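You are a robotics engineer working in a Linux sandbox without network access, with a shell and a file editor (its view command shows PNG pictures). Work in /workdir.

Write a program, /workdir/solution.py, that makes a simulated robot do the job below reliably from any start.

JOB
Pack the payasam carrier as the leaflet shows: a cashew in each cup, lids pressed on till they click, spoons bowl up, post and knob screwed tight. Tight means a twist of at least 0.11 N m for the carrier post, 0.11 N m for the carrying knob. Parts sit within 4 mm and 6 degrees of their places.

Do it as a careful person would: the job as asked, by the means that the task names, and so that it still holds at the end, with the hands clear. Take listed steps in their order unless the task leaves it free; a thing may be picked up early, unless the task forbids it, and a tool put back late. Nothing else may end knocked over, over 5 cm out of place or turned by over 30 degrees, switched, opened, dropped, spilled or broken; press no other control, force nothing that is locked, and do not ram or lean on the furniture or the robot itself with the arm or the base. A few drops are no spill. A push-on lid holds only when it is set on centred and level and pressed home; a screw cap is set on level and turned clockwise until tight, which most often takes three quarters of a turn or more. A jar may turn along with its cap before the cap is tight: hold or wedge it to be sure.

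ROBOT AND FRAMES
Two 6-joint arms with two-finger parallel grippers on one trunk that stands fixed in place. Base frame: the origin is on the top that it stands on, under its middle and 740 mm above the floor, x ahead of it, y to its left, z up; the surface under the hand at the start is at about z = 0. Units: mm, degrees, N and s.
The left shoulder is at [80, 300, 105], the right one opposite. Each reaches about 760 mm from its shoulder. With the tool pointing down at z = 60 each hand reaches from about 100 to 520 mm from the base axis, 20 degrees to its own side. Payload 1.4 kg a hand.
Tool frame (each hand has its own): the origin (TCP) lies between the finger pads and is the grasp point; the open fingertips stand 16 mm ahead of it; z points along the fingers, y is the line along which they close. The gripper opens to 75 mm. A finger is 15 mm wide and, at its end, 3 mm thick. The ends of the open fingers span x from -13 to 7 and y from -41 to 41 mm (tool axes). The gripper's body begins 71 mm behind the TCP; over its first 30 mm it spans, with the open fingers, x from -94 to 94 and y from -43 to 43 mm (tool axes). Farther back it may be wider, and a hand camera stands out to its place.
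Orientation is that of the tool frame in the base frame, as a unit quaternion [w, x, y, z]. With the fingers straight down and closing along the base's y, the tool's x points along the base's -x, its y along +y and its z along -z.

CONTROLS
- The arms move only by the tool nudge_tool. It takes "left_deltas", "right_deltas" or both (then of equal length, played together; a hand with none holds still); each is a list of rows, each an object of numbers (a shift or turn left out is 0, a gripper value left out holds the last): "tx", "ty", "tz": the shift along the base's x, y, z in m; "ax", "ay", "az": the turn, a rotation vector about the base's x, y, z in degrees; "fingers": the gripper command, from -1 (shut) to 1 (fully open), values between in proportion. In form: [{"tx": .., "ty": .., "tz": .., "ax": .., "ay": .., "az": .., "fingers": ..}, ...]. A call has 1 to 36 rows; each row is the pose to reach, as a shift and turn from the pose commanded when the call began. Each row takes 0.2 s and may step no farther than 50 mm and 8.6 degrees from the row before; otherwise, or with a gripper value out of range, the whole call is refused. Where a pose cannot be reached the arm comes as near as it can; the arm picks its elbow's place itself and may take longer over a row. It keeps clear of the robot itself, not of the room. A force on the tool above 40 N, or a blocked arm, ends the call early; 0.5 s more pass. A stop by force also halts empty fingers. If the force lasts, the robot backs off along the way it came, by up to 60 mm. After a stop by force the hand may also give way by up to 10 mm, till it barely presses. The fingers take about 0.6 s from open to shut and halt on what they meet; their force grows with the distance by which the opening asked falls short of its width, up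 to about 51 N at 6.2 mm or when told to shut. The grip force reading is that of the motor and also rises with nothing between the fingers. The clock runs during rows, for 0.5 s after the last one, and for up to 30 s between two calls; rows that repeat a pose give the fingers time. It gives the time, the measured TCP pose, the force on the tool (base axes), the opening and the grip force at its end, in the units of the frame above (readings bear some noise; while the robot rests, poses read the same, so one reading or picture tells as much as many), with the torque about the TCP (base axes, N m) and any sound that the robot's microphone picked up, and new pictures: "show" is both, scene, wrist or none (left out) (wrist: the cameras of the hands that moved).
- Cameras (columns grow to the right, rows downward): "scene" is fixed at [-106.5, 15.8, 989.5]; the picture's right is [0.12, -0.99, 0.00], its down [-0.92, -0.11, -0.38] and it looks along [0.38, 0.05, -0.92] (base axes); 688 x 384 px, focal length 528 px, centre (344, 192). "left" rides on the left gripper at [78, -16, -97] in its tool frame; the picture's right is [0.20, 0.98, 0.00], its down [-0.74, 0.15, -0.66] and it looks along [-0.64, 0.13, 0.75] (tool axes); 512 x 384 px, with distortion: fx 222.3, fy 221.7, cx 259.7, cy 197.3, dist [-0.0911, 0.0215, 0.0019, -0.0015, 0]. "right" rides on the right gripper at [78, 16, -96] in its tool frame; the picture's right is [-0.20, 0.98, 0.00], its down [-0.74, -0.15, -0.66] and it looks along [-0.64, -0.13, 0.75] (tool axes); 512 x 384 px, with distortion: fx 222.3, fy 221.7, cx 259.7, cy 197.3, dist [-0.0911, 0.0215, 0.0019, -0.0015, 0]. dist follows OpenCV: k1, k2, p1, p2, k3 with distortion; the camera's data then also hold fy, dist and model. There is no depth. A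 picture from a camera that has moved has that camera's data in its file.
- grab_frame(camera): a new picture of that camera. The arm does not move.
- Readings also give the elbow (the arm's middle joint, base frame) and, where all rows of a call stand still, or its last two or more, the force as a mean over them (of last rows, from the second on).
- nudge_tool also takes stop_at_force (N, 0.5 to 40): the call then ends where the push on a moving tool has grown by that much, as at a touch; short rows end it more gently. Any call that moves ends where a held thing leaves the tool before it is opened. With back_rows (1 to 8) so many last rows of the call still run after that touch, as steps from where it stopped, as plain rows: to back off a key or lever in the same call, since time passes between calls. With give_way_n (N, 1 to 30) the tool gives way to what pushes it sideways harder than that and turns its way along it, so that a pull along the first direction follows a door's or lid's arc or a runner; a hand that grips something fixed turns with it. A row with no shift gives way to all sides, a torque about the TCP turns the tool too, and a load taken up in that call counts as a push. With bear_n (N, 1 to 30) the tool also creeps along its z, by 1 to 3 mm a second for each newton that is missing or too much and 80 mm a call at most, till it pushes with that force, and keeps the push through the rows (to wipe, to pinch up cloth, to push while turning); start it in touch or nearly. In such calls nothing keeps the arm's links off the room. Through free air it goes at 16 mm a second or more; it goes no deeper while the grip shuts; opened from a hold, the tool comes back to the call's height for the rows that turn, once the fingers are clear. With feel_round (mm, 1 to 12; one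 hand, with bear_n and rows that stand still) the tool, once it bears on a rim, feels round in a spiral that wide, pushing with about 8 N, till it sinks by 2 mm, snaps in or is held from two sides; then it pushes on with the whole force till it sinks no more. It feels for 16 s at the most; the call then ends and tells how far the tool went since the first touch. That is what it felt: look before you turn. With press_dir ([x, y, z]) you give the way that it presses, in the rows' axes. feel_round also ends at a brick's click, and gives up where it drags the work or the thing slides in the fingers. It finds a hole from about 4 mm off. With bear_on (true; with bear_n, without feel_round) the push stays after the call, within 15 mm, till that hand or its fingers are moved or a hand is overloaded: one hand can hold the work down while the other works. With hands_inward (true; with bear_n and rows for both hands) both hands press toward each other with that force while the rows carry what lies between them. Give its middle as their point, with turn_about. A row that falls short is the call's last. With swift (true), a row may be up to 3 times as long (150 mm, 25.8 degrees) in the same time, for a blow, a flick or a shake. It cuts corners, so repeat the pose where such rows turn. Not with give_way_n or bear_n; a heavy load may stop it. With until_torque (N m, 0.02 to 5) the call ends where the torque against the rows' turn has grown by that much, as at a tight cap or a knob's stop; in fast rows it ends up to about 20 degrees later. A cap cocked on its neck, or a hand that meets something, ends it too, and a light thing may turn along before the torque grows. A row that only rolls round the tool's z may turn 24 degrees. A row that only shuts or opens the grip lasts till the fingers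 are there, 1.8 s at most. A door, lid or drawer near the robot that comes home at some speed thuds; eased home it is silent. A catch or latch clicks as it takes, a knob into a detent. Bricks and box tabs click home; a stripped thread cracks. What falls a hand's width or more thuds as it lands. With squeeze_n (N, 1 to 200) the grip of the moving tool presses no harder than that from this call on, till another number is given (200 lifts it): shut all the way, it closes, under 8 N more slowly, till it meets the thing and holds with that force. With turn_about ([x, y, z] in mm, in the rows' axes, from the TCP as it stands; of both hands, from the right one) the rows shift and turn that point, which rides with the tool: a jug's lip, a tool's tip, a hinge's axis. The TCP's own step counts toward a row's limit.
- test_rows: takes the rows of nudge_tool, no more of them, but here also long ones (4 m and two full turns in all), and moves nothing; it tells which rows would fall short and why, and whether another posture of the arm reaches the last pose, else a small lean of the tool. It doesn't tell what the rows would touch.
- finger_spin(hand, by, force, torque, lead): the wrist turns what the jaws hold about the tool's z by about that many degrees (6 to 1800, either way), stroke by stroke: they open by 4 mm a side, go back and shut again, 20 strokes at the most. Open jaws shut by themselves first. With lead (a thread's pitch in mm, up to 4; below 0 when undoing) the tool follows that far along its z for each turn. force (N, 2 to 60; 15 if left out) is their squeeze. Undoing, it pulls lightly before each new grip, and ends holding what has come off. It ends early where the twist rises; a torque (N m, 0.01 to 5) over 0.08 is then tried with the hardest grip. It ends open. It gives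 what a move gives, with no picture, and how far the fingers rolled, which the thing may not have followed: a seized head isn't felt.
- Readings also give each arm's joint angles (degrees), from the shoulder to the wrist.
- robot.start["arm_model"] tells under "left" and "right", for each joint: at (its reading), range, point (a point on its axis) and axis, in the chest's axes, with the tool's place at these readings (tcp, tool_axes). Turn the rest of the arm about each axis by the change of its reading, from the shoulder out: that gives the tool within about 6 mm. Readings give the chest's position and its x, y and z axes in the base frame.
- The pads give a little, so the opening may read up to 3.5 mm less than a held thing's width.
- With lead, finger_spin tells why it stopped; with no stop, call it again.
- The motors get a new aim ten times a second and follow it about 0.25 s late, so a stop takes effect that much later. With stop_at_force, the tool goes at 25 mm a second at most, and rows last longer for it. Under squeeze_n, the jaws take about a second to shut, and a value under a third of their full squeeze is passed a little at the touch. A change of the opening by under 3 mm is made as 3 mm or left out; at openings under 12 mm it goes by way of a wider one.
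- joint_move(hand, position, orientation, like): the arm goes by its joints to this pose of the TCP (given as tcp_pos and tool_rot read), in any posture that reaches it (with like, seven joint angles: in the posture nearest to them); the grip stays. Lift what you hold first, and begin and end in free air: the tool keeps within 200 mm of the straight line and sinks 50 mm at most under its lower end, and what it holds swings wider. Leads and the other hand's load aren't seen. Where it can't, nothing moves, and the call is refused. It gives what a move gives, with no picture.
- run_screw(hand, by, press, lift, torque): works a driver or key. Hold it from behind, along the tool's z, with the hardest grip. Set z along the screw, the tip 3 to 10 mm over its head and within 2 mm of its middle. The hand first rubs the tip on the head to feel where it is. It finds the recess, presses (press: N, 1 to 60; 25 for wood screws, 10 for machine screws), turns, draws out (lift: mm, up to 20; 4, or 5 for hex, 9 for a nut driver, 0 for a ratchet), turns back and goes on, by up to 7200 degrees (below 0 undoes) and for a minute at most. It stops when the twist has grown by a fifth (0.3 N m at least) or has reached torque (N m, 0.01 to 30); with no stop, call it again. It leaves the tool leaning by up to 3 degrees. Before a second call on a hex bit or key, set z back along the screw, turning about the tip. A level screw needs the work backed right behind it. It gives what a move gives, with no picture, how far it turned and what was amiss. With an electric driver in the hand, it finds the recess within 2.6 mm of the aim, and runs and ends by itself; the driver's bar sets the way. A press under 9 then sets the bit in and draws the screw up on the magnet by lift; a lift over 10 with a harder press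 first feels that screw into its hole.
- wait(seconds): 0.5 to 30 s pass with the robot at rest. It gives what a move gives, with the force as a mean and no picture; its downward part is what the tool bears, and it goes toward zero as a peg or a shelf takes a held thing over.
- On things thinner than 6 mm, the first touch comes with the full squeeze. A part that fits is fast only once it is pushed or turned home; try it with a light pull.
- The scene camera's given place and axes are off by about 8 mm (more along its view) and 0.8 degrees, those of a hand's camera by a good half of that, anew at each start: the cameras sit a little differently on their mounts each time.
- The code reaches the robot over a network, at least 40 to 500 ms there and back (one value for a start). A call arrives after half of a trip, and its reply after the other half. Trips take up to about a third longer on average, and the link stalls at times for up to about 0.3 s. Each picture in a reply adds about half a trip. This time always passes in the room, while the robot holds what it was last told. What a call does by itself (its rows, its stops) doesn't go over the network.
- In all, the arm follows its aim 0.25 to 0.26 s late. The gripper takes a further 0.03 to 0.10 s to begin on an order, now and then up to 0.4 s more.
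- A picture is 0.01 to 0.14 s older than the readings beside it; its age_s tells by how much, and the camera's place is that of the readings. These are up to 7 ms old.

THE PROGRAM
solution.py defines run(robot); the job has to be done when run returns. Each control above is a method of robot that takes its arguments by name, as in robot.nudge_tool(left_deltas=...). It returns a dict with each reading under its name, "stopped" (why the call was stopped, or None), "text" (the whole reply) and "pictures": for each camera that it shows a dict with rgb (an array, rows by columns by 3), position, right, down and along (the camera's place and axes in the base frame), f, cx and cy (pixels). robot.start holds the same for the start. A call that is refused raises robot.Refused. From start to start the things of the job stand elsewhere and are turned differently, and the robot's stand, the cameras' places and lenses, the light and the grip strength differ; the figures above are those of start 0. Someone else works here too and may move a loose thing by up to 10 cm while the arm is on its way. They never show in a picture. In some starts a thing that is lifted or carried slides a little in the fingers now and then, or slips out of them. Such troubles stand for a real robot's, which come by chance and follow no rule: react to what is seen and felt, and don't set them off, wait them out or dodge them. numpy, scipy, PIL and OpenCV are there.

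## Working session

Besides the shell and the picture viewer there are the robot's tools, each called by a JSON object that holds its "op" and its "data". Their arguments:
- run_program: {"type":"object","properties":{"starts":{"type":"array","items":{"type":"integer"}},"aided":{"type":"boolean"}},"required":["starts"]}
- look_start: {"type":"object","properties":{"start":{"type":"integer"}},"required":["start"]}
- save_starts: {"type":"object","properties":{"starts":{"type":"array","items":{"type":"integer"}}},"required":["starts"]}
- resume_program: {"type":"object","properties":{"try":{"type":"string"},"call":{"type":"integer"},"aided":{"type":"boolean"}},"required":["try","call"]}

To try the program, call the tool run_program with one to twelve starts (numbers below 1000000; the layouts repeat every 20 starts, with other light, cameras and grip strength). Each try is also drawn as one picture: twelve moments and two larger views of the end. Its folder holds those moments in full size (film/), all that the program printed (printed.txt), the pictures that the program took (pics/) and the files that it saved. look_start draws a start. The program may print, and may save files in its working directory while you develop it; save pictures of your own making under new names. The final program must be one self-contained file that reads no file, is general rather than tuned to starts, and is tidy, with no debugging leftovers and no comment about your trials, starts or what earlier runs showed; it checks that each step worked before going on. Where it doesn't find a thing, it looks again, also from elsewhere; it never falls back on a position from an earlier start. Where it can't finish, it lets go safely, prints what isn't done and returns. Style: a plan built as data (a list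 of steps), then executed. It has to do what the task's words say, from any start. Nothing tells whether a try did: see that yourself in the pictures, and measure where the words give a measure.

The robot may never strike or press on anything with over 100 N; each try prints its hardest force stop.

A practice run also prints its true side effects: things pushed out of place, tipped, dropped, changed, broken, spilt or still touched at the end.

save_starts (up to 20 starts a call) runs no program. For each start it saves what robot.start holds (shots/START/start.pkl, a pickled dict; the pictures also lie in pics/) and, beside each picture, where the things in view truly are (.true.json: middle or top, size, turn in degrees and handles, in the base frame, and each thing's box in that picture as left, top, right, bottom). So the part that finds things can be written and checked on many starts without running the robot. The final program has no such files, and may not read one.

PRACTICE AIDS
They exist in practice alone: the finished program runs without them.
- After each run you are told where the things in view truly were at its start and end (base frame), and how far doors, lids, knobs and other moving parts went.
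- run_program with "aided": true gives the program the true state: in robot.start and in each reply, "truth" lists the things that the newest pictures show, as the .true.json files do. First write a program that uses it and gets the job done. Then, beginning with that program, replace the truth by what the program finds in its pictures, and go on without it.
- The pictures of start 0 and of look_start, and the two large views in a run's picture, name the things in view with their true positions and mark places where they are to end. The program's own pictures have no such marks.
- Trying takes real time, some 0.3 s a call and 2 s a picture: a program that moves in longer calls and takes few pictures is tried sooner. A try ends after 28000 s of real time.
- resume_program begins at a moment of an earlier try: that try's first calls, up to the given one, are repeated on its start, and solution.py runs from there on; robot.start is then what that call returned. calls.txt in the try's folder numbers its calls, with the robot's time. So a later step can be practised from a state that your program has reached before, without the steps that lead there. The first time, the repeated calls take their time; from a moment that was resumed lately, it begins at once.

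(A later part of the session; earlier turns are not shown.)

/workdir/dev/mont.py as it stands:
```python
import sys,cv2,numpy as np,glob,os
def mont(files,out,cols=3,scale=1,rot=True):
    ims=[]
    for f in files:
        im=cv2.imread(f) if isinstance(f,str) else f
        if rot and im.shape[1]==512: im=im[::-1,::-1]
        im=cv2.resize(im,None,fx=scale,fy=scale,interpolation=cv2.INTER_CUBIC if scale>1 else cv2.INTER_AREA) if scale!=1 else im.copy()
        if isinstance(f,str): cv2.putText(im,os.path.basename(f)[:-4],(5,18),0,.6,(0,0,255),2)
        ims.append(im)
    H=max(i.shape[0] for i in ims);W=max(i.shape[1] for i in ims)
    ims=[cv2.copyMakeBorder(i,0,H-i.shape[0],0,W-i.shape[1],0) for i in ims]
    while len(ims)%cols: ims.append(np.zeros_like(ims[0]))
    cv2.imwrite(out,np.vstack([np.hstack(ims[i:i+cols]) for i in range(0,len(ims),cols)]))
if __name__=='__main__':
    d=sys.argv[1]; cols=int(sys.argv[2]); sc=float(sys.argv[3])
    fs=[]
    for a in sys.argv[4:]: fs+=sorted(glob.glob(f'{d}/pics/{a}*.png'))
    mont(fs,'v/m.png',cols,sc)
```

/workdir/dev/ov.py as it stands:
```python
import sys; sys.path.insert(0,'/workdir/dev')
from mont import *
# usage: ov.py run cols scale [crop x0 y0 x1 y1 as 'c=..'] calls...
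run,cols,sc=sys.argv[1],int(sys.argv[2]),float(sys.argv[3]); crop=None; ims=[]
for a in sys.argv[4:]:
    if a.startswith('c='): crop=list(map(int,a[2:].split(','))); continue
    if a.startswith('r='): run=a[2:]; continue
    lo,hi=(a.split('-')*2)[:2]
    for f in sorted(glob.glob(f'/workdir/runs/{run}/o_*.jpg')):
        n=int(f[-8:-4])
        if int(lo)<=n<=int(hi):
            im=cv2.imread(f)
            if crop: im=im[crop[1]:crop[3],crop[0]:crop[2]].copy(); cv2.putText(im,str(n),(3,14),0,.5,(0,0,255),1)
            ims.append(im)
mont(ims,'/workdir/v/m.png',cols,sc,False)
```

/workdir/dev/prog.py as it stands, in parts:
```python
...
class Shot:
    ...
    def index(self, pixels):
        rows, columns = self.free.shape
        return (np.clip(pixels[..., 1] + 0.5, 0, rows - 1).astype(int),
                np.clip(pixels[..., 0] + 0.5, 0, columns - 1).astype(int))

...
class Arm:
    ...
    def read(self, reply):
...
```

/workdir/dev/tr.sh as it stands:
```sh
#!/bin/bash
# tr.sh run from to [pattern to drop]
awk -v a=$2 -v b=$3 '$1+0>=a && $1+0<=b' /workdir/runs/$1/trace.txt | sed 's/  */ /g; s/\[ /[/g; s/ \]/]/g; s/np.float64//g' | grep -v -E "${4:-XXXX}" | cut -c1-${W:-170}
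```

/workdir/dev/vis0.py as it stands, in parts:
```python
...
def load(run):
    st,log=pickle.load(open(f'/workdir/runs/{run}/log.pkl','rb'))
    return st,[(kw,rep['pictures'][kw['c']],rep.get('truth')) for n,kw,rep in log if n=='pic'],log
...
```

View /workdir/v/m.png

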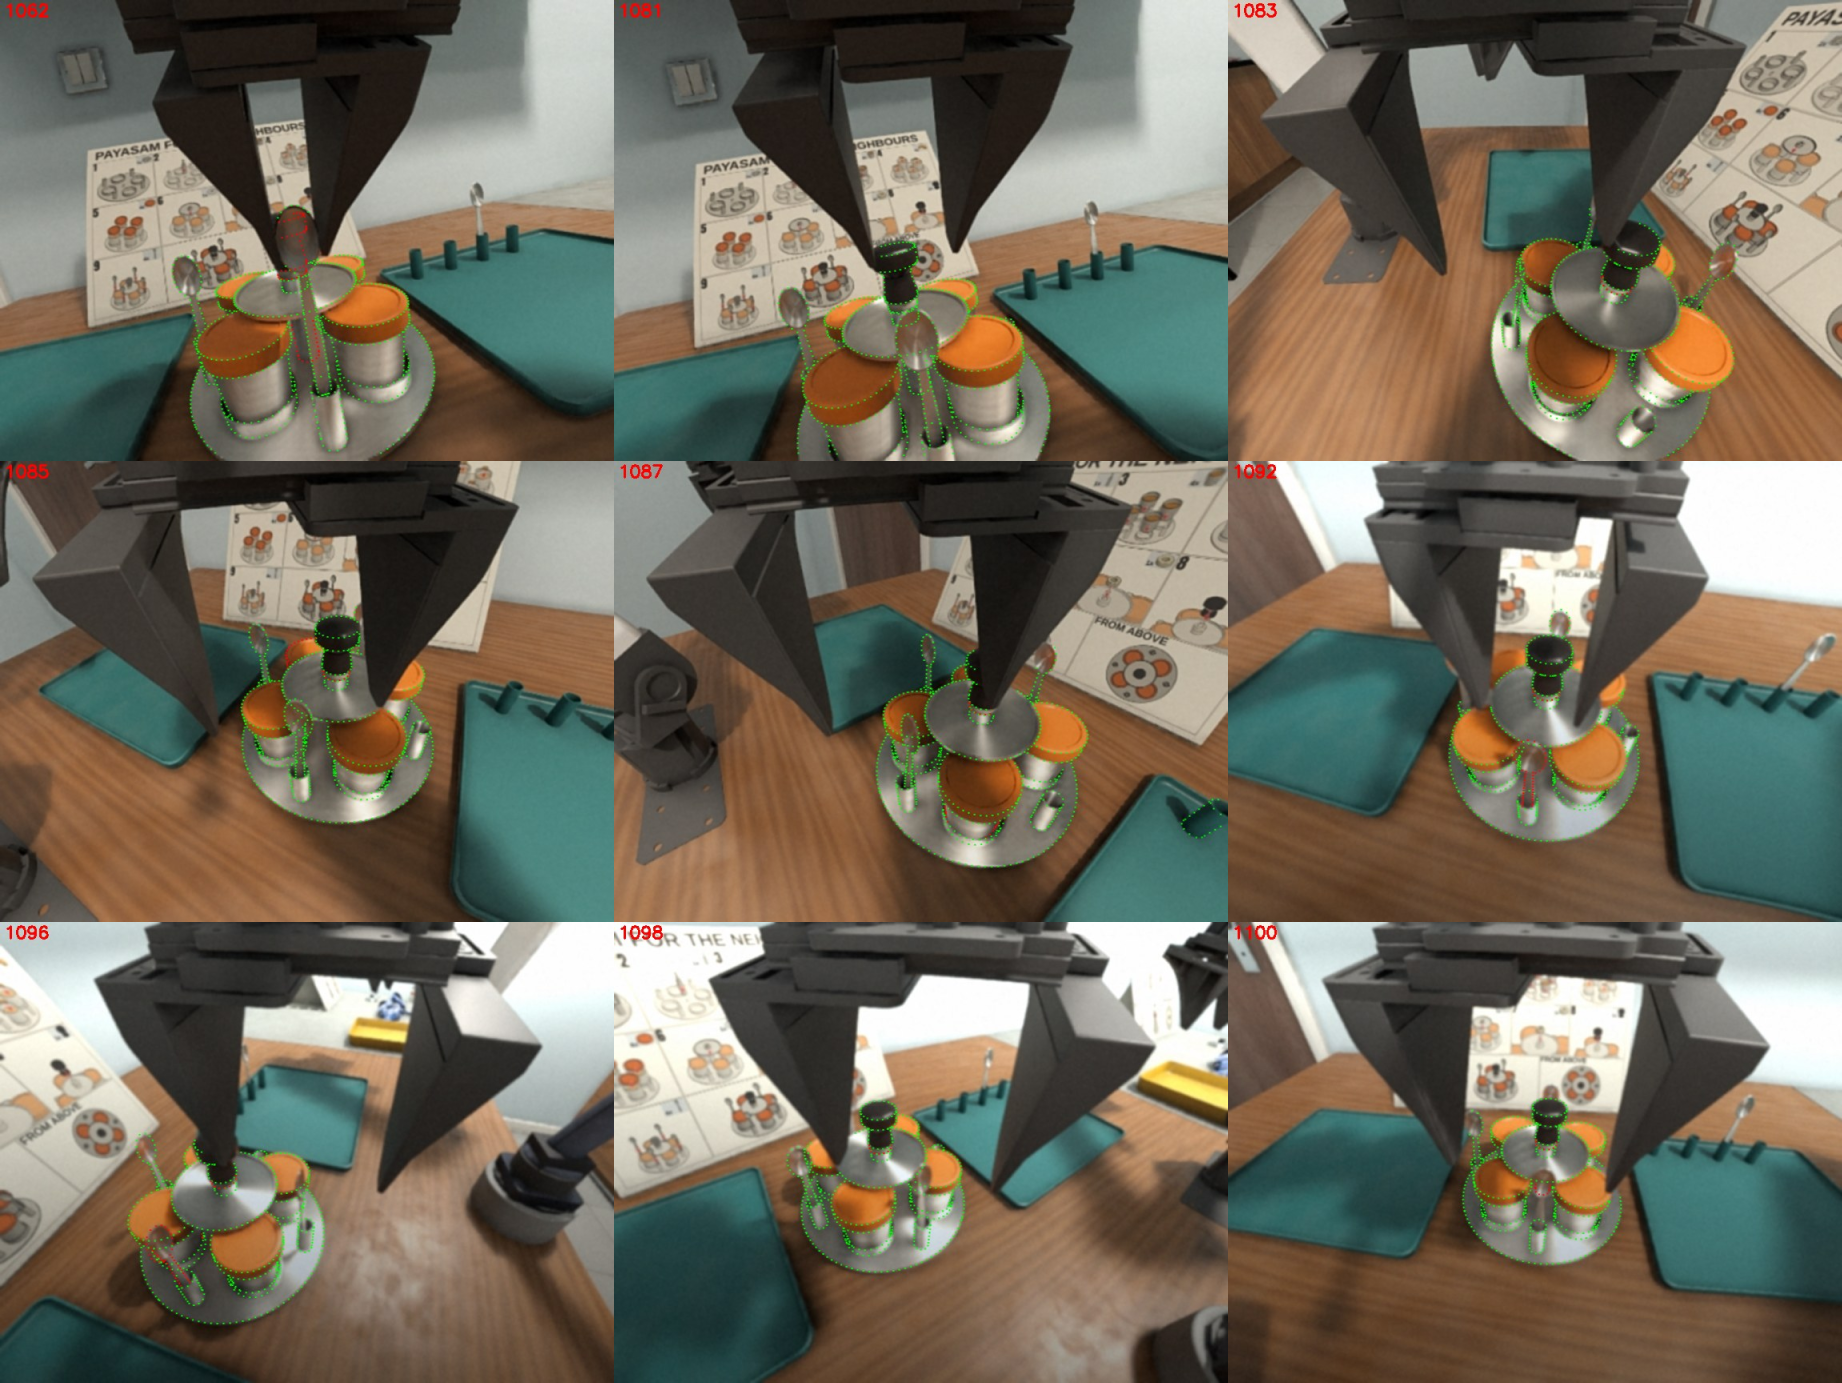

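```bash
cd /workdir; cat > dev/sp.py <<'E'
import sys, re, glob, pickle, numpy as np
for run in sorted(sum((glob.glob(f'runs/{p}_*') for p in sys.argv[1:]), [])):
    L = open(run + '/trace.txt').read().split('\n')
    cur = None; out = []
    for l in L:
        if 'ROUTE spoon' in l: cur = [run[5:], l.split()[0], ' '.join(l.split('] ')[2].split()[1:3]), l.split('] ')[1] + ']']; out.append(cur)
        elif cur is not None:
            if 'helper' in l: cur.append('H')
            if 'ERR' in l: last = l[l.index('ERR'):]
            for k in ('slid', 'down', 'canted', 'placed', 'TRUE', 'TROUBLE'):
                if f' {k} ' in l:
                    t = l[l.index(k):]
                    if k == 'slid': cur.append(last)
                    if k in ('slid', 'down', 'canted'): t = t[:t.rindex('[')]
                    cur.append(re.sub(r'\s+', ' ', t).replace('[ ', '[').replace(' ]', ']'))
    for c in out: print(' | '.join(c)[:420])
E
python3 dev/sp.py 039
```

```text
039_start42 | 929 | right 30.0 | [412.  80.   6.] | H | ERR[ 1. -0. -1.] 0/0 | slid [3.7 0.1 4.5] 1.7  | down [4.3 0.3 -1.2] [1.3 -0.1 86.3]  | canted [9.3 1.7 -0.9] [6.7 -0.1 86.7]  | placed [-0.2 -0.5 -0.] [6.9 0.9] 5.1 0.52 | placed [-1.3 0.5 -0.1] [7.2 -0.1] 5.9 0.54 | placed [-1.3 0.4 -0.] [7.2 -0.2] 5.9 0.51 | placed [-1.2 0.3 0.] [7.2 -0.2] 5.9 0.53 | TROUBLE the spoon does not sit right
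039_start42 | 990 | left 25.0 | [412.  80.   6.] | H | ERR[ 1. -1. -1.] 0/0 | slid [4. -0.5 4.7] 1.6  | down [4.2 -0.2 -0.2] [1.2 -0.5 87.3]  | canted [6.2 -0.2 -0.] [3.8 -0. 87.5]  | placed [3.3 -0.2 0.] [1.7 0.] 0.9 0.52 | TRUE spoon [2.3 -0.8] 59.0 tilt 1 yaw -1
039_start42 | 1032 | right 40.0 | [328. 152.   6.] | H | ERR[ 0.  1. -0.] 1/1 | slid [5.8 0.6 3.3] 1.5  | down [7.6 1.3 0.4] [3.7 0.7 87.9]  | canted [8.4 1.3 0.4] [4.2 0.3 87.9]  | placed [-0.1 -0.1 -0.] [5. -0.1] 3.6 0.53 | TRUE spoon [3.8 0.3] 59.0 tilt 2 yaw -1
039_start42 | 1068 | right 20.0 | [256.  68.   7.] | H | ERR[ 0.  0. -0.] 1/1 | slid [5. 0.2 2.9] 1.6  | down [6.8 1.9 1.1] [3. 1. 88.6]  | canted [8.5 1.2 1.1] [4.7 0.2 88.6]  | placed [1.9 0. -0.] [5.5 -0.2] 2.7 0.37 | TRUE spoon [3.7 0.8] 59.0 tilt 4 yaw -4
039_start42 | 1107 | right 15.0 | [339.  -4.   7.] | TROUBLE the spoon is not where it was
039_start42 | 1118 | right 15.0 | [339.  -4.   7.] | H | ERR[ 1.  0. -0.] 1/0 | slid [3.9 -0.5 3.8] 1.4  | down [4.1 -0.4 0.3] [1.2 -0.6 87.8]  | canted [6.8 -0.4 0.4] [4.2 -0.7 88.]  | placed [3.1 0. 0.] [2. -0.1] 0.3 0.43 | TRUE spoon [2.2 -0.3] 59.0 tilt 1 yaw -2
039_start46 | 958 | right 25.0 | [403.  22.   6.] | H | ERR[ 1. -1. -2.] 1/0 | slid [6.5 -0.1 4.9] 1.9  | down [6.2 -0.4 0.] [2.4 -0.5 87.5]  | canted [7.9 0.2 -0.1] [3.7 -0.9 87.4]  | placed [2.4 -0.2 -0.] [4.2 -0.8] 1.7 0.46 | TRUE spoon [3. -0.3] 59.0 tilt 1 yaw 0
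039_start46 | 1005 | right 30.0 | [328. 103.   7.] | H | ERR[ 0. -0. -2.] 1/1 | slid [4.9 -0.2 5.] 1.8  | down [5. 0. -0.1] [1.3 -0.5 87.5]  | canted [7.6 0. -0.2] [3.9 -0.9 87.3]  | placed [0.2 -0.3 -0.] [3.3 0.3] 2.7 0.53 | TRUE spoon [3.3 0.] 59.0 tilt 2 yaw 0
039_start46 | 1051 | right 15.0 | [247.  28.   8.] | H | ERR[-0.  0.  1.] 1/0 | slid [5.5 0.2 2.9] 1.8  | down [5.4 0.6 0.5] [1.4 -0.1 88.]  | canted [6.6 0.9 0.3] [3.3 -0.3 87.8]  | placed [2.2 0. 0.] [1. 0.1] 0.3 0.3 | TRUE spoon [2. 0.3] 59.0 tilt 0 yaw 0
039_start46 | 1112 | right 15.0 | [322. -53.   7.] | H | ERR[ 1. -1. -1.] 1/2 | slid [4.6 -0.4 3.2] 1.7  | down [4.1 -0.4 0.4] [0.4 -0.6 87.9]  | canted [6.8 -0.7 0.6] [3.4 -0.9 88.1]  | placed [3.1 -0.1 -0.] [3. -0.2] 0.6 0.38 | TRUE spoon [2.7 1.] 59.0 tilt 0 yaw 0
039_start47 | 948 | right 25.0 | [401.  16.   7.] | H | ERR[-1. -1. -0.] 2/2 | slid [4.8 0.4 3.] 1.8  | down [4.7 0.8 0.2] [1.6 0.7 87.8]  | canted [7.9 0.9 0.5] [4.8 0.4 88.]  | placed [2.1 -0.4 0.] [3.5 0.3] 1.3 0.51 | TRUE spoon [4. 0.7] 59.0 tilt 3 yaw -1
039_start47 | 994 | right 30.0 | [326.  97.   7.] | TROUBLE the spoon is not where it was
039_start47 | 1008 | right 30.0 | [325.  97.   7.] | H | ERR[-1. -0. -1.] 1/1 | slid [4.2 0.7 3.1] 1.7  | down [5.2 0.6 0.3] [1.6 0.3 87.8]  | canted [9.9 1.3 -0.] [5.8 0.1 87.4]  | placed [-1.4 -0.6 -0.] [6.6 1.3] 5.8 0.49 | placed [-2.2 -0.1 0.1] [8.4 -0.3] 7.3 0.5 | placed [-2.1 -0. 0.2] [8.4 -0.3] 7.3 0.53 | placed [-2.1 0. 0.2] [8.3 -0.2] 7.2 0.55 | TROUBLE the spoon does not sit right
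039_start47 | 1060 | left 15.0 | [326.  97.   7.] | H | ERR[ 0.  0. -1.] 0/1 | slid [4.5 0.6 4.7] 1.8  | down [4.4 0.6 0.1] [1.2 0.6 87.7]  | canted [5.9 0.8 -0.1] [3.5 0.4 87.5]  | placed [2.7 -0.2 -0.] [2.8 0.5] 0.7 0.39 | TRUE spoon [2.3 0.] 59.0 tilt 0 yaw -1
039_start47 | 1103 | right 15.0 | [245.  21.   8.] | H | ERR[ 0.  0. -0.] 1/0 | slid [3.5 0.4 3.2] 1.1  | down [4.3 0.7 0.5] [0.7 0.2 88.]  | canted [9.8 1.8 0.7] [5.6 1.1 88.2]  | placed [1.8 -0.4 -0.] [4.7 0.2] 2.4 0.46 | TRUE spoon [4. 0.3] 59.0 tilt 4 yaw -2
039_start47 | 1147 | right 15.0 | [320. -59.   7.] | H | ERR[ 1. -1. -2.] 1/0 | slid [4.4 -0.6 2.9] 1.6  | down [5. -0.4 -0.] [1.4 -0.5 87.5]  | canted [9. 0.9 -0.1] [5.2 -0.4 87.4]  | placed [2.1 -0.3 0.] [4.8 -0.4] 2.2 0.52 | TRUE spoon [3.7 -0.] 59.0 tilt 2 yaw 0
039_start48 | 941 | left 25.0 | [391. 120.   7.] | H | ERR[ 0.  1. -2.] 0/0 | slid [3.9 -0.1 2.8] 1.2  | down [5.8 0.2 0.2] [2.6 0. 87.7]  | canted [7.8 0.2 0.3] [4.2 0.3 87.8]  | placed [2.8 0. -0.] [3.3 0.2] 0.5 0.45 | TRUE spoon [3. 0.] 59.0 tilt 1 yaw 0
039_start48 | 992 | left 40.0 | [312. 198.   7.] | H | ERR[-1.  0. -1.] 1/2 | slid [4.5 -0.5 2.8] 1.5  | down [5.4 -0.8 0.6] [2.5 -0.9 88.1]  | canted [7.6 -0.6 0.9] [4.2 -0.5 88.4]  | placed [2.7 -0.2 0.] [4.5 0.1] 1.3 0.37 | TRUE spoon [3. 0.] 59.0 tilt 2 yaw 0
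039_start48 | 1031 | right 35.0 | [235. 120.   7.] | ERR[-1. -0. -0.] 1/1 | slid [4.8 0.9 4.8] 1.8  | down [4.6 1. 1.] [1.8 0.4 88.6]  | canted [6.6 0.7 1.3] [4.9 -0.5 88.9]  | placed [3.4 -0.2 0.] [6.9 -1.] 2.5 0.43 | placed [0. -0.1 0.] [8.7 -2.3] 6.0 0.31 | placed [-0.3 1. -0.] [9.1 -0.3] 6.4 0.38 | placed [-0.8 0.9 0.] [8.8 -0.5] 6.6 0.53 | TROUBLE the spoon does not sit right
039_start48 | 1089 | left 10.0 | [235. 120.   7.] | TROUBLE the spoon is not where it was
039_start48 | 1100 | right 35.0 | [235. 120.   7.] | TROUBLE something is in the right hand's way | H | ERR[ 1. -1. -2.] 0/0 | slid [4.8 0. 3.3] 1.7  | down [5.3 0.2 0.4] [1.9 -0.2 87.9]  | canted [7.6 0.1 -0.1] [4.1 -0.7 87.4] 
039_start48 | 1179 | left 10.0 | [235. 120.   7.] | H | ERR[0. 0. 0.] 2/0 | slid [4. 0.2 4.2] 1.6  | down [4. -0.3 3.1] [1. -0.4 90.6]  | canted [6.8 0.2 3.8] [4. 0.4 91.3]  | placed [-0. 0.1 -0.] [1.5 -0.9] 1.3 0.32 | TRUE spoon [-4. 0.] 59.0 tilt 3 yaw 0 | TROUBLE no spoon was found | TROUBLE no spoon was found | TROUBLE no spoon was found | TROUBLE no spoon was found | TROUBLE no spoon was found | TROUBLE no spoon
039_start50 | 931 | right 25.0 | [402.  13.   7.] | H | ERR[ 1.  0. -2.] 0/1 | slid [4.2 0.7 3.2] 1.8  | down [7.5 1. -0.5] [3.8 0.2 87.]  | canted [7.9 0.9 -0.3] [4.1 -0.1 87.3]  | placed [2.3 -0.3 -0.] [4.5 -0.3] 1.7 0.61 | TRUE spoon [3. 0.] 59.0 tilt 2 yaw 0
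039_start50 | 974 | right 30.0 | [323.  91.   7.] | H | ERR[ 1.  0. -1.] 0/2 | slid [5.6 0.4 5.2] 2.0  | down [6.6 0.6 0.5] [2.9 0.3 88.]  | canted [7.5 0.6 0.2] [4.1 -0.5 87.7]  | placed [2.8 0.1 -0.] [5.2 -0.8] 1.9 0.46 | TRUE spoon [2. -1.] 59.0 tilt 3 yaw 0
039_start50 | 1014 | right 15.0 | [245.  13.   7.] | H | ERR[1. 0. 2.] 1/1 | slid [5.4 0. 3.] 1.8  | down [5.6 0.2 2.5] [2.3 -0.2 90.]  | canted [6.3 1.1 2.4] [3.5 -0.3 89.9]  | placed [2.7 0. -0.] [1.2 0.5] 0.8 0.36 | TRUE spoon [1. -1.] 59.0 tilt 0 yaw 3
039_start50 | 1059 | right 15.0 | [323. -65.   7.] | H | ERR[-0.  1. -1.] 1/1 | slid [5. -0.2 3.3] 1.6  | down [5.1 -0.3 0.3] [1.7 -0.7 87.9]  | canted [10.6 1.1 0.7] [6.7 0.5 88.2]  | placed [-0.6 -0.5 -0.] [6.7 1.1] 5.3 0.4 | placed [-0.8 -0.4 -0.] [5.7 2.2] 5.1 0.24 | TRUE spoon [4. 0.] 59.0 tilt 5 yaw 0
039_start51 | 1030 | left 30.0 | [390.  70.   6.] | TROUBLE the spoon is not where it was
039_start51 | 1053 | right 30.0 | [389.  71.   6.] | H | ERR[ 2. -0. -1.] 1/1 | slid [5.2 -0.6 5.1] 1.5  | down [5.5 -0.3 0.8] [2.1 -0.8 88.3]  | canted [9.6 -0.1 1.] [5.3 -1.4 88.4]  | placed [1.8 -0.6 0.] [6.5 -0.7] 3.6 0.52 | placed [-1. -0.3 0.] [6. -0.] 5.1 0.59 | TRUE spoon [3. 0.] 59.0 tilt 3 yaw -2
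039_start51 | 1106 | left 40.0 | [311. 148.   7.] | H | ERR[ 0.  1. -1.] 1/1 | slid [5.4 -1.1 2.8] 1.7  | down [5.9 -0.9 0.3] [2. -0.6 87.8]  | canted [8.1 -0.8 0.4] [4.2 0.1 87.9]  | placed [3.1 0.1 0.] [7.8 -0.2] 3.6 0.46 | placed [4.4 0.4 0.] [10.5 -0.2] 4.5 0.53 | placed [4.4 0.4 0.] [10.4 -0.2] 4.5 0.2 | placed [4.2 0.3 -0.] [10.4 -0.] 4.6 0.25 | TROUBLE the spoon does not sit right
039_start51 | 1160 | left 10.0 | [311. 148.   7.] | H | ERR[-0.  0. -1.] 1/0 | slid [3.5 0.4 4.6] 1.5  | down [3.6 0.1 0.5] [0.5 -0.3 88.]  | canted [5.9 -0.1 0.5] [3.4 -0.3 88.1]  | placed [2.9 0.1 0.] [3.3 0.6] 1.0 0.37 | TRUE spoon [2. 0.] 59.0 tilt 0 yaw 0
039_start51 | 1198 | right 25.0 | [234.  70.   8.] | H | ERR[ 1. -0. -1.] 2/0 | slid [5. 0.5 4.9] 1.8  | down [5.1 0.8 2.4] [1.4 0.3 90.]  | canted [7.6 0.6 2.5] [3.8 -0.1 90.]  | placed [2.5 0. 0.] [2.4 -0.3] 0.6 0.35 | TRUE spoon [2. 0.] 59.0 tilt 0 yaw 0
039_start51 | 1241 | right 20.0 | [312.  -8.   7.] | H | ERR[-1. -0.  1.] 0/1 | slid [4. 0.2 4.4] 1.6  | down [4. 0.5 1.8] [0.6 -0.2 89.3]  | canted [7.4 0.5 1.7] [5. -0.6 89.3]  | placed [2.3 -0.3 0.] [7.2 0.9] 4.0 0.34 | placed [0.2 -0.1 0.] [5. 0.] 3.8 0.32 | TRUE spoon [4. 0.] 59.0 tilt 5 yaw 3
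```

```bash
cd /workdir; W=250 dev/tr.sh 039_start42 1107 1125 'drop'; echo; W=250 dev/tr.sh 039_start47 994 1020 'drop'; echo;  W=250 dev/tr.sh 039_start51 1030 1060 'drop'; python3 dev/ov.py 039_start42 3 0.8 1110 1113 1115 r=039_start47 997 999 1002 r=039_start51 1033 1042 1045
```

```text
1107 look l [-0. 0. -0.] carrier:0.43/0.5 spoon:0.38/0.6>[-0.8 0. -0. -0. 0.8 0.2]
1107 placed [1.9 0. -0.] [5.5 -0.2] 2.7 0.37
1107 TRUE spoon [3.7 0.8] 59.0 tilt 4 yaw -4
1107 CKPT after 18 True
1107 STEP 19 spoon in tube 4
1107 ROUTE spoon [407. -91. 4.] [339. -4. 7.] 0.8 right 15.0 -1 0.0 [-0. -0. 0.] direct
1110 look r [0.3 -0.3 1.4] carrier:0.51/0.1 spoon:0.21/0.7
1110 TROUBLE the spoon is not where it was
1112 LOST spoon [407. -91. 4.]
1114 look r [-0.3 0.8 0.7] carrier:0.43/0.2
1116 look r [-0.1 0.3 0.1] carrier:0.40/0.5
1118 look r [-0.2 0.8 1.] carrier:0.43/0.4
1118 NOTICED spoon [412. -94. 4.] 0.19 0.45
1118 ROUTE spoon [412. -94. 4.] [339. -4. 7.] 4.3 right 15.0 0 0.0 [-0. -0. 0.] direct
1120 look r [0.2 0.1 1.4] carrier:0.40/0.1 spoon:0.48/0.7>[-1.4 -0.6 0.1 -1.1 1.6 -0.5]
1123 settle 2 [0.7 -1.2 1.7] -> [-0.3 -0.2 -0.1] [-0.1 0.2 0.1]
1124 look r [0.3 -0.4 0.5] carrier:0.44/0.1 spoon:0.50/0.6
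1125 settle 0 [0.3 -0.6 0.9] -> [0.3 -0.6 0.9] [-0.2 0.1 0.]

994 look l [-0. 0. -0.] carrier:0.48/0.5 spoon:0.27/0.5
994 placed [2.1 -0.4 0.] [3.5 0.3] 1.3 0.51
994 TRUE spoon [4. 0.7] 59.0 tilt 3 yaw -1
994 CKPT after 16 True
994 STEP 17 spoon in tube 2
994 ROUTE spoon [410. -236. 4.] [326. 97. 7.] 3.8 right 30.0 -1 0.0 [-0. -0. 0.] direct
997 look r [0.1 -0. 0.5] spoon:0.29/0.7
998 settle 0 [-1.3 0.6 -0.2] -> [-1.3 0.6 -0.2] [-0.1 -0.1 -0.1]
999 look r [0.1 0.2 -0.4] spoon:0.22/0.7
999 TROUBLE the spoon is not where it was
1002 LOST spoon [410. -236. 4.]
1004 look r [-0. -0. -0.6]
1006 look r [-0.1 0.4 0.6] carrier:0.46/0.2
1008 look r [-0.2 0.9 0.3] carrier:0.47/0.4
1008 NOTICED spoon [414. -240. 4.] 0.2 0.56
1008 ROUTE spoon [406. -189. 5.] [325. 97. 7.] 3.9 right 30.0 1 0.0 [-0. -0. 0.] direct
1010 look r [0.1 0.3 0.2] spoon:0.52/0.7 spoon:0.59/0.7>[-1.9 -2.3 -0.1 -1.5 2.1 0.6]
1011 settle 0 [-0.7 -0.5 0.] -> [-0.7 -0.5 0.] [0.1 -0.1 -0.3]
1012 look r [-0. 0. 0.1] carrier:0.63/0.0 spoon:0.54/0.7
1014 settle 1 [-0.3 -0. 3.8] -> [0. 0.4 -1.] [0.1 -0.2 0.1]
1015 look r [0. -0.3 0.3] carrier:0.70/0.0
1015 settle 0 [0.1 0. -0.7] -> [0.1 0. -0.7] [0.1 -0.2 0.1]
1019 look r [-0.1 -0.1 0.4] carrier:0.70/0.0 spoon:0.64/0.8 ERR[-0. -0. -1.] 4/5
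1019 width 20.0

1030 look l [-0.2 0.1 0.7] carrier:0.34/0.3 knob:0.37/1.0
1030 placed [-1.3 -0.8 -4.9] 0.2 0.37
1030 TRUE knob [0. 0.] 108.0 tilt 0 yaw -43
1030 CKPT after 15 True
1030 STEP 16 spoon in tube 1
1030 ROUTE spoon [413. -93. 6.] [390. 70. 6.] 2.9 left 30.0 -1 0.0 [-0. -0. 0.] direct
1032 look l [-0.2 0.7 -0.2] carrier:0.60/0.1>[-0.4 1. 0. 0.1 0. 0.] spoon:0.24/0.8 spoon:0.21/0.7 spoon:0.17/0.5
1041 settle 8 [0.3 1.6 4.1] -> [2. -1.1 1.1] [-0.4 -0.3 0.3]
1042 look l [-0.2 0.2 -0.8] carrier:0.54/0.1 spoon:0.22/0.7 spoon:0.20/0.6
1042 TROUBLE the spoon is not where it was
1046 LOST spoon [413. -93. 6.]
1049 look r [0.1 0.4 -0.] carrier:0.49/0.1
1051 look r [-0.8 0.9 0.2] carrier:0.50/0.3 spoon:0.22/0.8 spoon:0.21/0.8
1053 look r [-1.1 1.2 0.1] carrier:0.41/0.3 stand:0.25/1.0
1053 NOTICED spoon [414. -90. 4.] 0.18 0.48
1053 ROUTE spoon [413. -238. 4.] [389. 71. 6.] 3.1 right 30.0 2 0.0 [-0. 0. 0.] direct
1055 look r [1.1 1.6 0.8] spoon:0.45/0.7 spoon:0.53/0.6>[-3.1 4.4 -0.1 2.5 3.6 -0.7] stand:0.28/0.8 stand:0.23/0.6
1058 settle 2 [0.2 -1.5 -1.6] -> [0.1 0.6 -1.3] [0.1 -0.3 0.2]
1059 look r [0.8 0.5 0.8] spoon:0.45/0.7
1060 settle 0 [0.4 -0.7 1.] -> [0.4 -0.7 1.] [-0.2 0.1 -0.5]
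```

View /workdir/v/m.png

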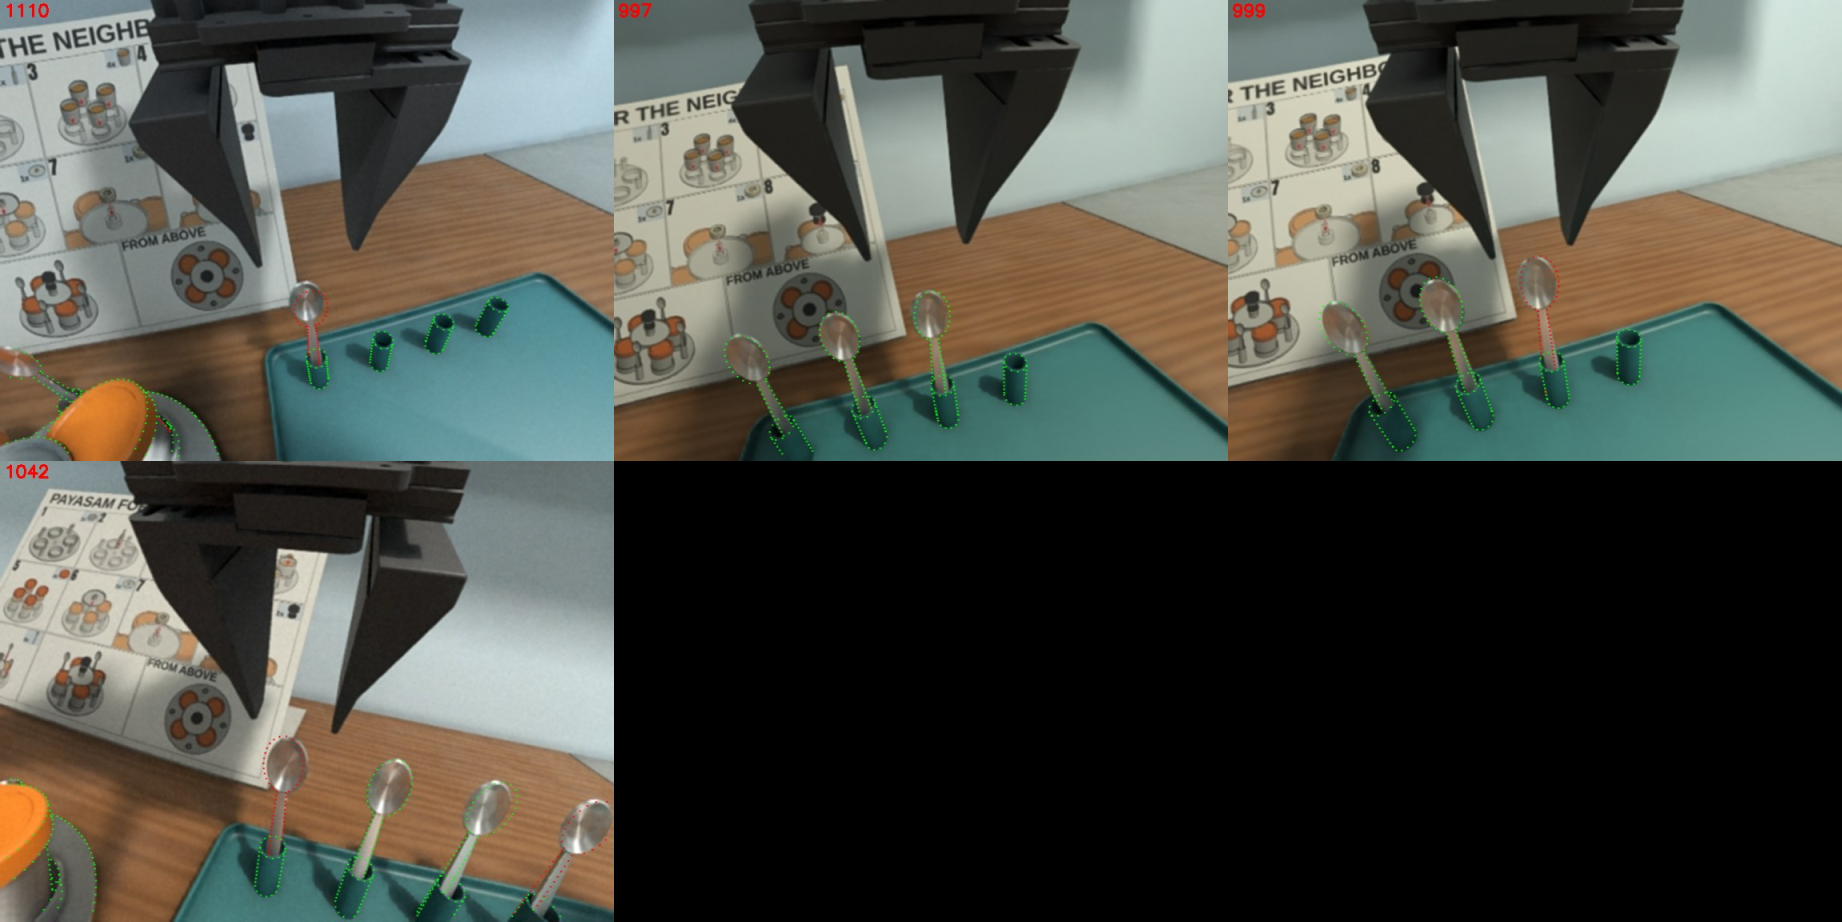

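```bash
cd /workdir; cat dev/ld.py; cat dev/rp3.py; cat > dev/t40.py <<'E'
import pickle, sys, numpy as np
for run in sys.argv[1:]:
    st, log = pickle.load(open(f'runs/{run}/log.pkl','rb'))
    seen = {}
    for i,(n,kw,r) in enumerate(log):
        if n=='grab_frame' and r.get('truth'):
            for t in r['truth']:
                if 'spoon' in t['name']:
                    k=(tuple(t['centre']),t['tilt'],t['yaw'])
                    key = t['name'], round(t['centre'][1]/25), round(t['centre'][0]/25)
                    if t['centre'][2]<60 and t['centre'][1]<-70 and seen.get(key)!=k: seen[key]=k; print(run,i,t['name'],k)
E
python3 dev/t40.py 039_start47 039_start51 | head -70
```

```text
"""load a checkpoint offline"""
import sys; sys.path.insert(0,'/workdir/dev')
src=open('/workdir/dev/prog.py').read()+open('/workdir/src/z_dev.py').read()
exec(src)
np.set_printoptions(suppress=True,linewidth=200)
class _R: start=None; Refused=Exception
REC=_Rec(_R())
def say(*a): print(*a)
"""replay a run from a checkpoint: exec this, then job = replay(RUN, n, end); finish(job) raises End"""
import sys, os, glob, pickle
os.makedirs('/tmp/rp', exist_ok=True); os.chdir('/tmp/rp')
exec(open(os.environ.get('PROG', '/workdir/dev/prog.py')).read() + open('/workdir/src/z_dev.py').read())
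np.set_printoptions(suppress=True, linewidth=200)
class End(BaseException): pass
class Replay:
    Refused = KeyError
    def __init__(s, run, n, end, base=0):
        s.d = f'/workdir/runs/{run}'; s.start, s.log = pickle.load(open(s.d + '/log.pkl', 'rb')); s.i = n - base; s.end = end - base
        s.k = sum(l[0] == 'grab_frame' for l in s.log[:s.i]) - 1
        s.files = sorted((f for f in glob.glob(s.d + '/pics/*.png') if '/000_' not in f), key=lambda f: int(f.split('/')[-1].split('_')[0]))
    def __getattr__(s, name):
        if name.startswith('_'): raise AttributeError(name)
        def call(**kw):
            if s.i >= min(s.end, len(s.log)): raise End
            n, k, rep = s.log[s.i]; s.i += 1
            if n != name: print('DIVERGED', s.i, n, name); raise End
            if n == 'grab_frame':
                s.k += 1; c = kw['camera']; p = dict(rep['pictures'][c]); s.file = s.files[s.k]; p['rgb'] = cv2.imread(s.file)[:, :, ::-1].copy(); s.pic = p; return {**rep, 'pictures': {c: p}}
            return rep
        return call
def replay(run, n, end):
    global REC, RP
    RP = Replay(run, n, end); REC = _Rec(RP); return resume(run, n)
def ckpts(run): return {l.split(' ', 2)[2].strip(): int(l.split()[0]) for l in open(f'/workdir/runs/{run}/trace.txt') if ' CKPT ' in l}
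def _draw(*a): pass
def ckpt(*a): pass
def say(*a): pass
039_start47 2 payasam spoon ((414.0, -140.0, 56.0), 4, -90.0)
039_start47 2 payasam spoon ((414.0, -190.0, 56.0), 4, -90.0)
039_start47 2 payasam spoon ((414.0, -240.0, 56.0), 4, -90.0)
039_start47 2 payasam spoon ((414.0, -290.0, 56.0), 4, -90.0)
039_start51 2 payasam spoon ((414.0, -90.0, 56.0), 4, -90.0)
039_start51 2 payasam spoon ((414.0, -140.0, 56.0), 4, -90.0)
039_start51 2 payasam spoon ((414.0, -190.0, 56.0), 4, -90.0)
039_start51 2 payasam spoon ((414.0, -240.0, 56.0), 4, -90.0)
039_start51 643 payasam spoon ((414.0, -240.0, 56.0), 5, -90.0)
039_start51 651 payasam spoon ((415.0, -91.0, 56.0), 4, -91.0)
039_start51 651 payasam spoon ((415.0, -142.0, 56.0), 5, -90.0)
039_start51 651 payasam spoon ((414.0, -191.0, 56.0), 4, -91.0)
039_start51 651 payasam spoon ((415.0, -241.0, 56.0), 6, -91.0)
039_start51 778 payasam spoon ((415.0, -142.0, 56.0), 6, -90.0)
039_start51 1122 payasam spoon ((415.0, -191.0, 56.0), 4, -91.0)
```

```bash
cd /workdir; cat > dev/t41.py <<'E'
import pickle, sys, numpy as np, glob
np.set_printoptions(suppress=True, linewidth=200)
for d in sorted(glob.glob('runs/%s_*' % sys.argv[1])):
    st, log = pickle.load(open(f'{d}/log.pkl','rb'))
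    L = open(d+'/trace.txt').read().split('\n')
    for l in L:
        if '  down' in l: a = int(l.split()[0]); dl = l
        if '  canted' in l:
            b = int(l.split()[0]); hand = [k for k in log[a-1][1] if 'deltas' in k][0].split('_')[0]
            P = np.array([log[i][2][hand+'_tcp_pos'] for i in range(a-1, b)])
            x0 = float(dl.split('] [')[1].split()[0])
            print(d[5:], a, hand[0], ' '.join('%.1f,%.1f' % (p[0]+x0, p[1]) for p in P - P[0]), '|', l.split('] [')[1][:9])
E
python3 dev/t41.py 039
```

```text
039_start42 968 r 1.3,0.0 1.6,-0.1 2.6,0.0 2.9,-0.3 3.1,-0.1 3.3,-0.2 7.3,0.0 6.6,0.5 5.7,1.4 |  6.7 -0.1
039_start42 1023 l 1.2,0.0 2.0,0.0 3.4,0.4 3.6,0.4 3.7,0.5 |  3.8 -0. 
039_start42 1061 r 3.7,0.0 5.8,-1.3 6.1,-1.4 |  4.2  0.3
039_start42 1101 r 3.0,0.0 4.7,-0.6 |  4.7  0.2
039_start42 1172 r 1.2,0.0 3.2,-1.3 4.1,-1.2 5.3,-0.7 |  4.2 -0.7
039_start46 993 r 2.4,0.0 3.1,-1.5 3.3,-1.7 3.9,-1.7 4.1,-1.9 4.5,-1.8 4.7,-2.0 5.0,-1.8 |  3.7 -0.9
039_start46 1041 r 1.3,0.0 1.8,-0.4 2.3,-0.4 2.8,-0.5 3.1,-0.5 4.2,-0.7 |  3.9 -0.9
039_start46 1102 r 1.4,0.0 1.9,-0.2 2.5,-0.4 2.9,-0.4 3.3,-0.4 3.6,-0.4 |  3.3 -0.3
039_start46 1145 r 0.4,0.0 2.7,-0.3 3.0,-0.2 3.6,-0.5 |  3.4 -0.9
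039_start47 987 r 1.6,0.0 2.8,-0.3 4.8,-0.3 |  4.8  0.4
039_start47 1038 r 1.6,0.0 2.0,-0.2 2.2,-0.2 2.6,-0.3 7.0,-0.9 6.5,-0.5 5.6,0.3 4.7,0.7 4.2,0.9 |  5.8  0.1
039_start47 1091 l 1.2,0.0 2.0,0.0 3.0,-0.2 3.3,0.0 3.4,-0.1 3.5,0.0 3.4,-0.3 3.6,-0.3 |  3.5  0.4
039_start47 1134 r 0.7,0.0 2.7,-0.9 3.3,-1.0 3.8,-1.1 4.3,-1.5 5.0,-1.4 6.7,-0.1 6.8,0.0 5.6,0.8 |  5.6  1.1
039_start47 1187 r 1.4,0.0 2.8,-1.1 3.0,-1.2 3.3,-1.2 4.0,-1.5 4.2,-1.5 6.2,-1.1 |  5.2 -0.4
039_start48 974 l 2.6,0.0 3.0,0.4 3.7,0.7 4.1,0.9 4.3,1.1 4.4,1.1 4.5,1.0 |  4.2  0.3
039_start48 1025 l 2.5,0.0 4.4,0.9 |  4.2 -0.5
039_start48 1073 r 1.8,0.0 2.9,-0.5 3.3,-0.7 3.3,-0.6 5.2,-1.0 |  4.9 -0.5
039_start48 1169 r 1.9,0.0 3.9,-1.1 4.2,-1.4 5.2,-1.5 5.3,-1.6 6.0,-1.8 |  4.1 -0.7
039_start48 1210 l 1.0,0.0 2.7,-0.3 3.3,0.1 4.1,0.3 4.6,0.6 |  4.   0.4
039_start50 967 r 3.8,0.0 4.9,-1.2 5.4,-1.7 |  4.1 -0.1
039_start50 1004 r 2.9,0.0 3.2,-0.3 3.3,-0.4 3.5,-0.5 3.7,-0.6 4.5,-1.0 |  4.1 -0.5
039_start50 1049 r 2.3,0.0 2.7,-0.2 2.8,-0.3 2.9,-0.3 3.4,-0.4 3.6,-0.2 |  3.5 -0.3
039_start50 1089 r 1.7,0.0 2.0,-0.3 2.2,-0.2 2.5,-0.1 2.9,-0.1 3.1,-0.1 6.7,-0.1 6.1,2.0 5.8,2.2 |  6.7  0.5
039_start51 1090 r 2.1,0.0 4.2,-2.0 4.3,-2.0 4.4,-2.1 4.6,-2.1 4.6,-2.0 5.1,-1.9 5.2,-2.0 6.8,-1.9 |  5.3 -1.4
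039_start51 1144 l 2.0,0.0 2.8,-0.1 4.2,0.8 |  4.2  0.1
039_start51 1191 l 0.5,0.0 1.4,1.0 3.1,-0.5 |  3.4 -0.3
039_start51 1234 r 1.4,0.0 1.8,-0.1 4.2,-0.6 |  3.8 -0.1
039_start51 1271 r 0.6,0.0 1.3,-0.2 1.8,-0.5 2.2,-0.8 2.4,-0.7 4.9,-1.0 4.4,0.0 |  5.  -0.6
```

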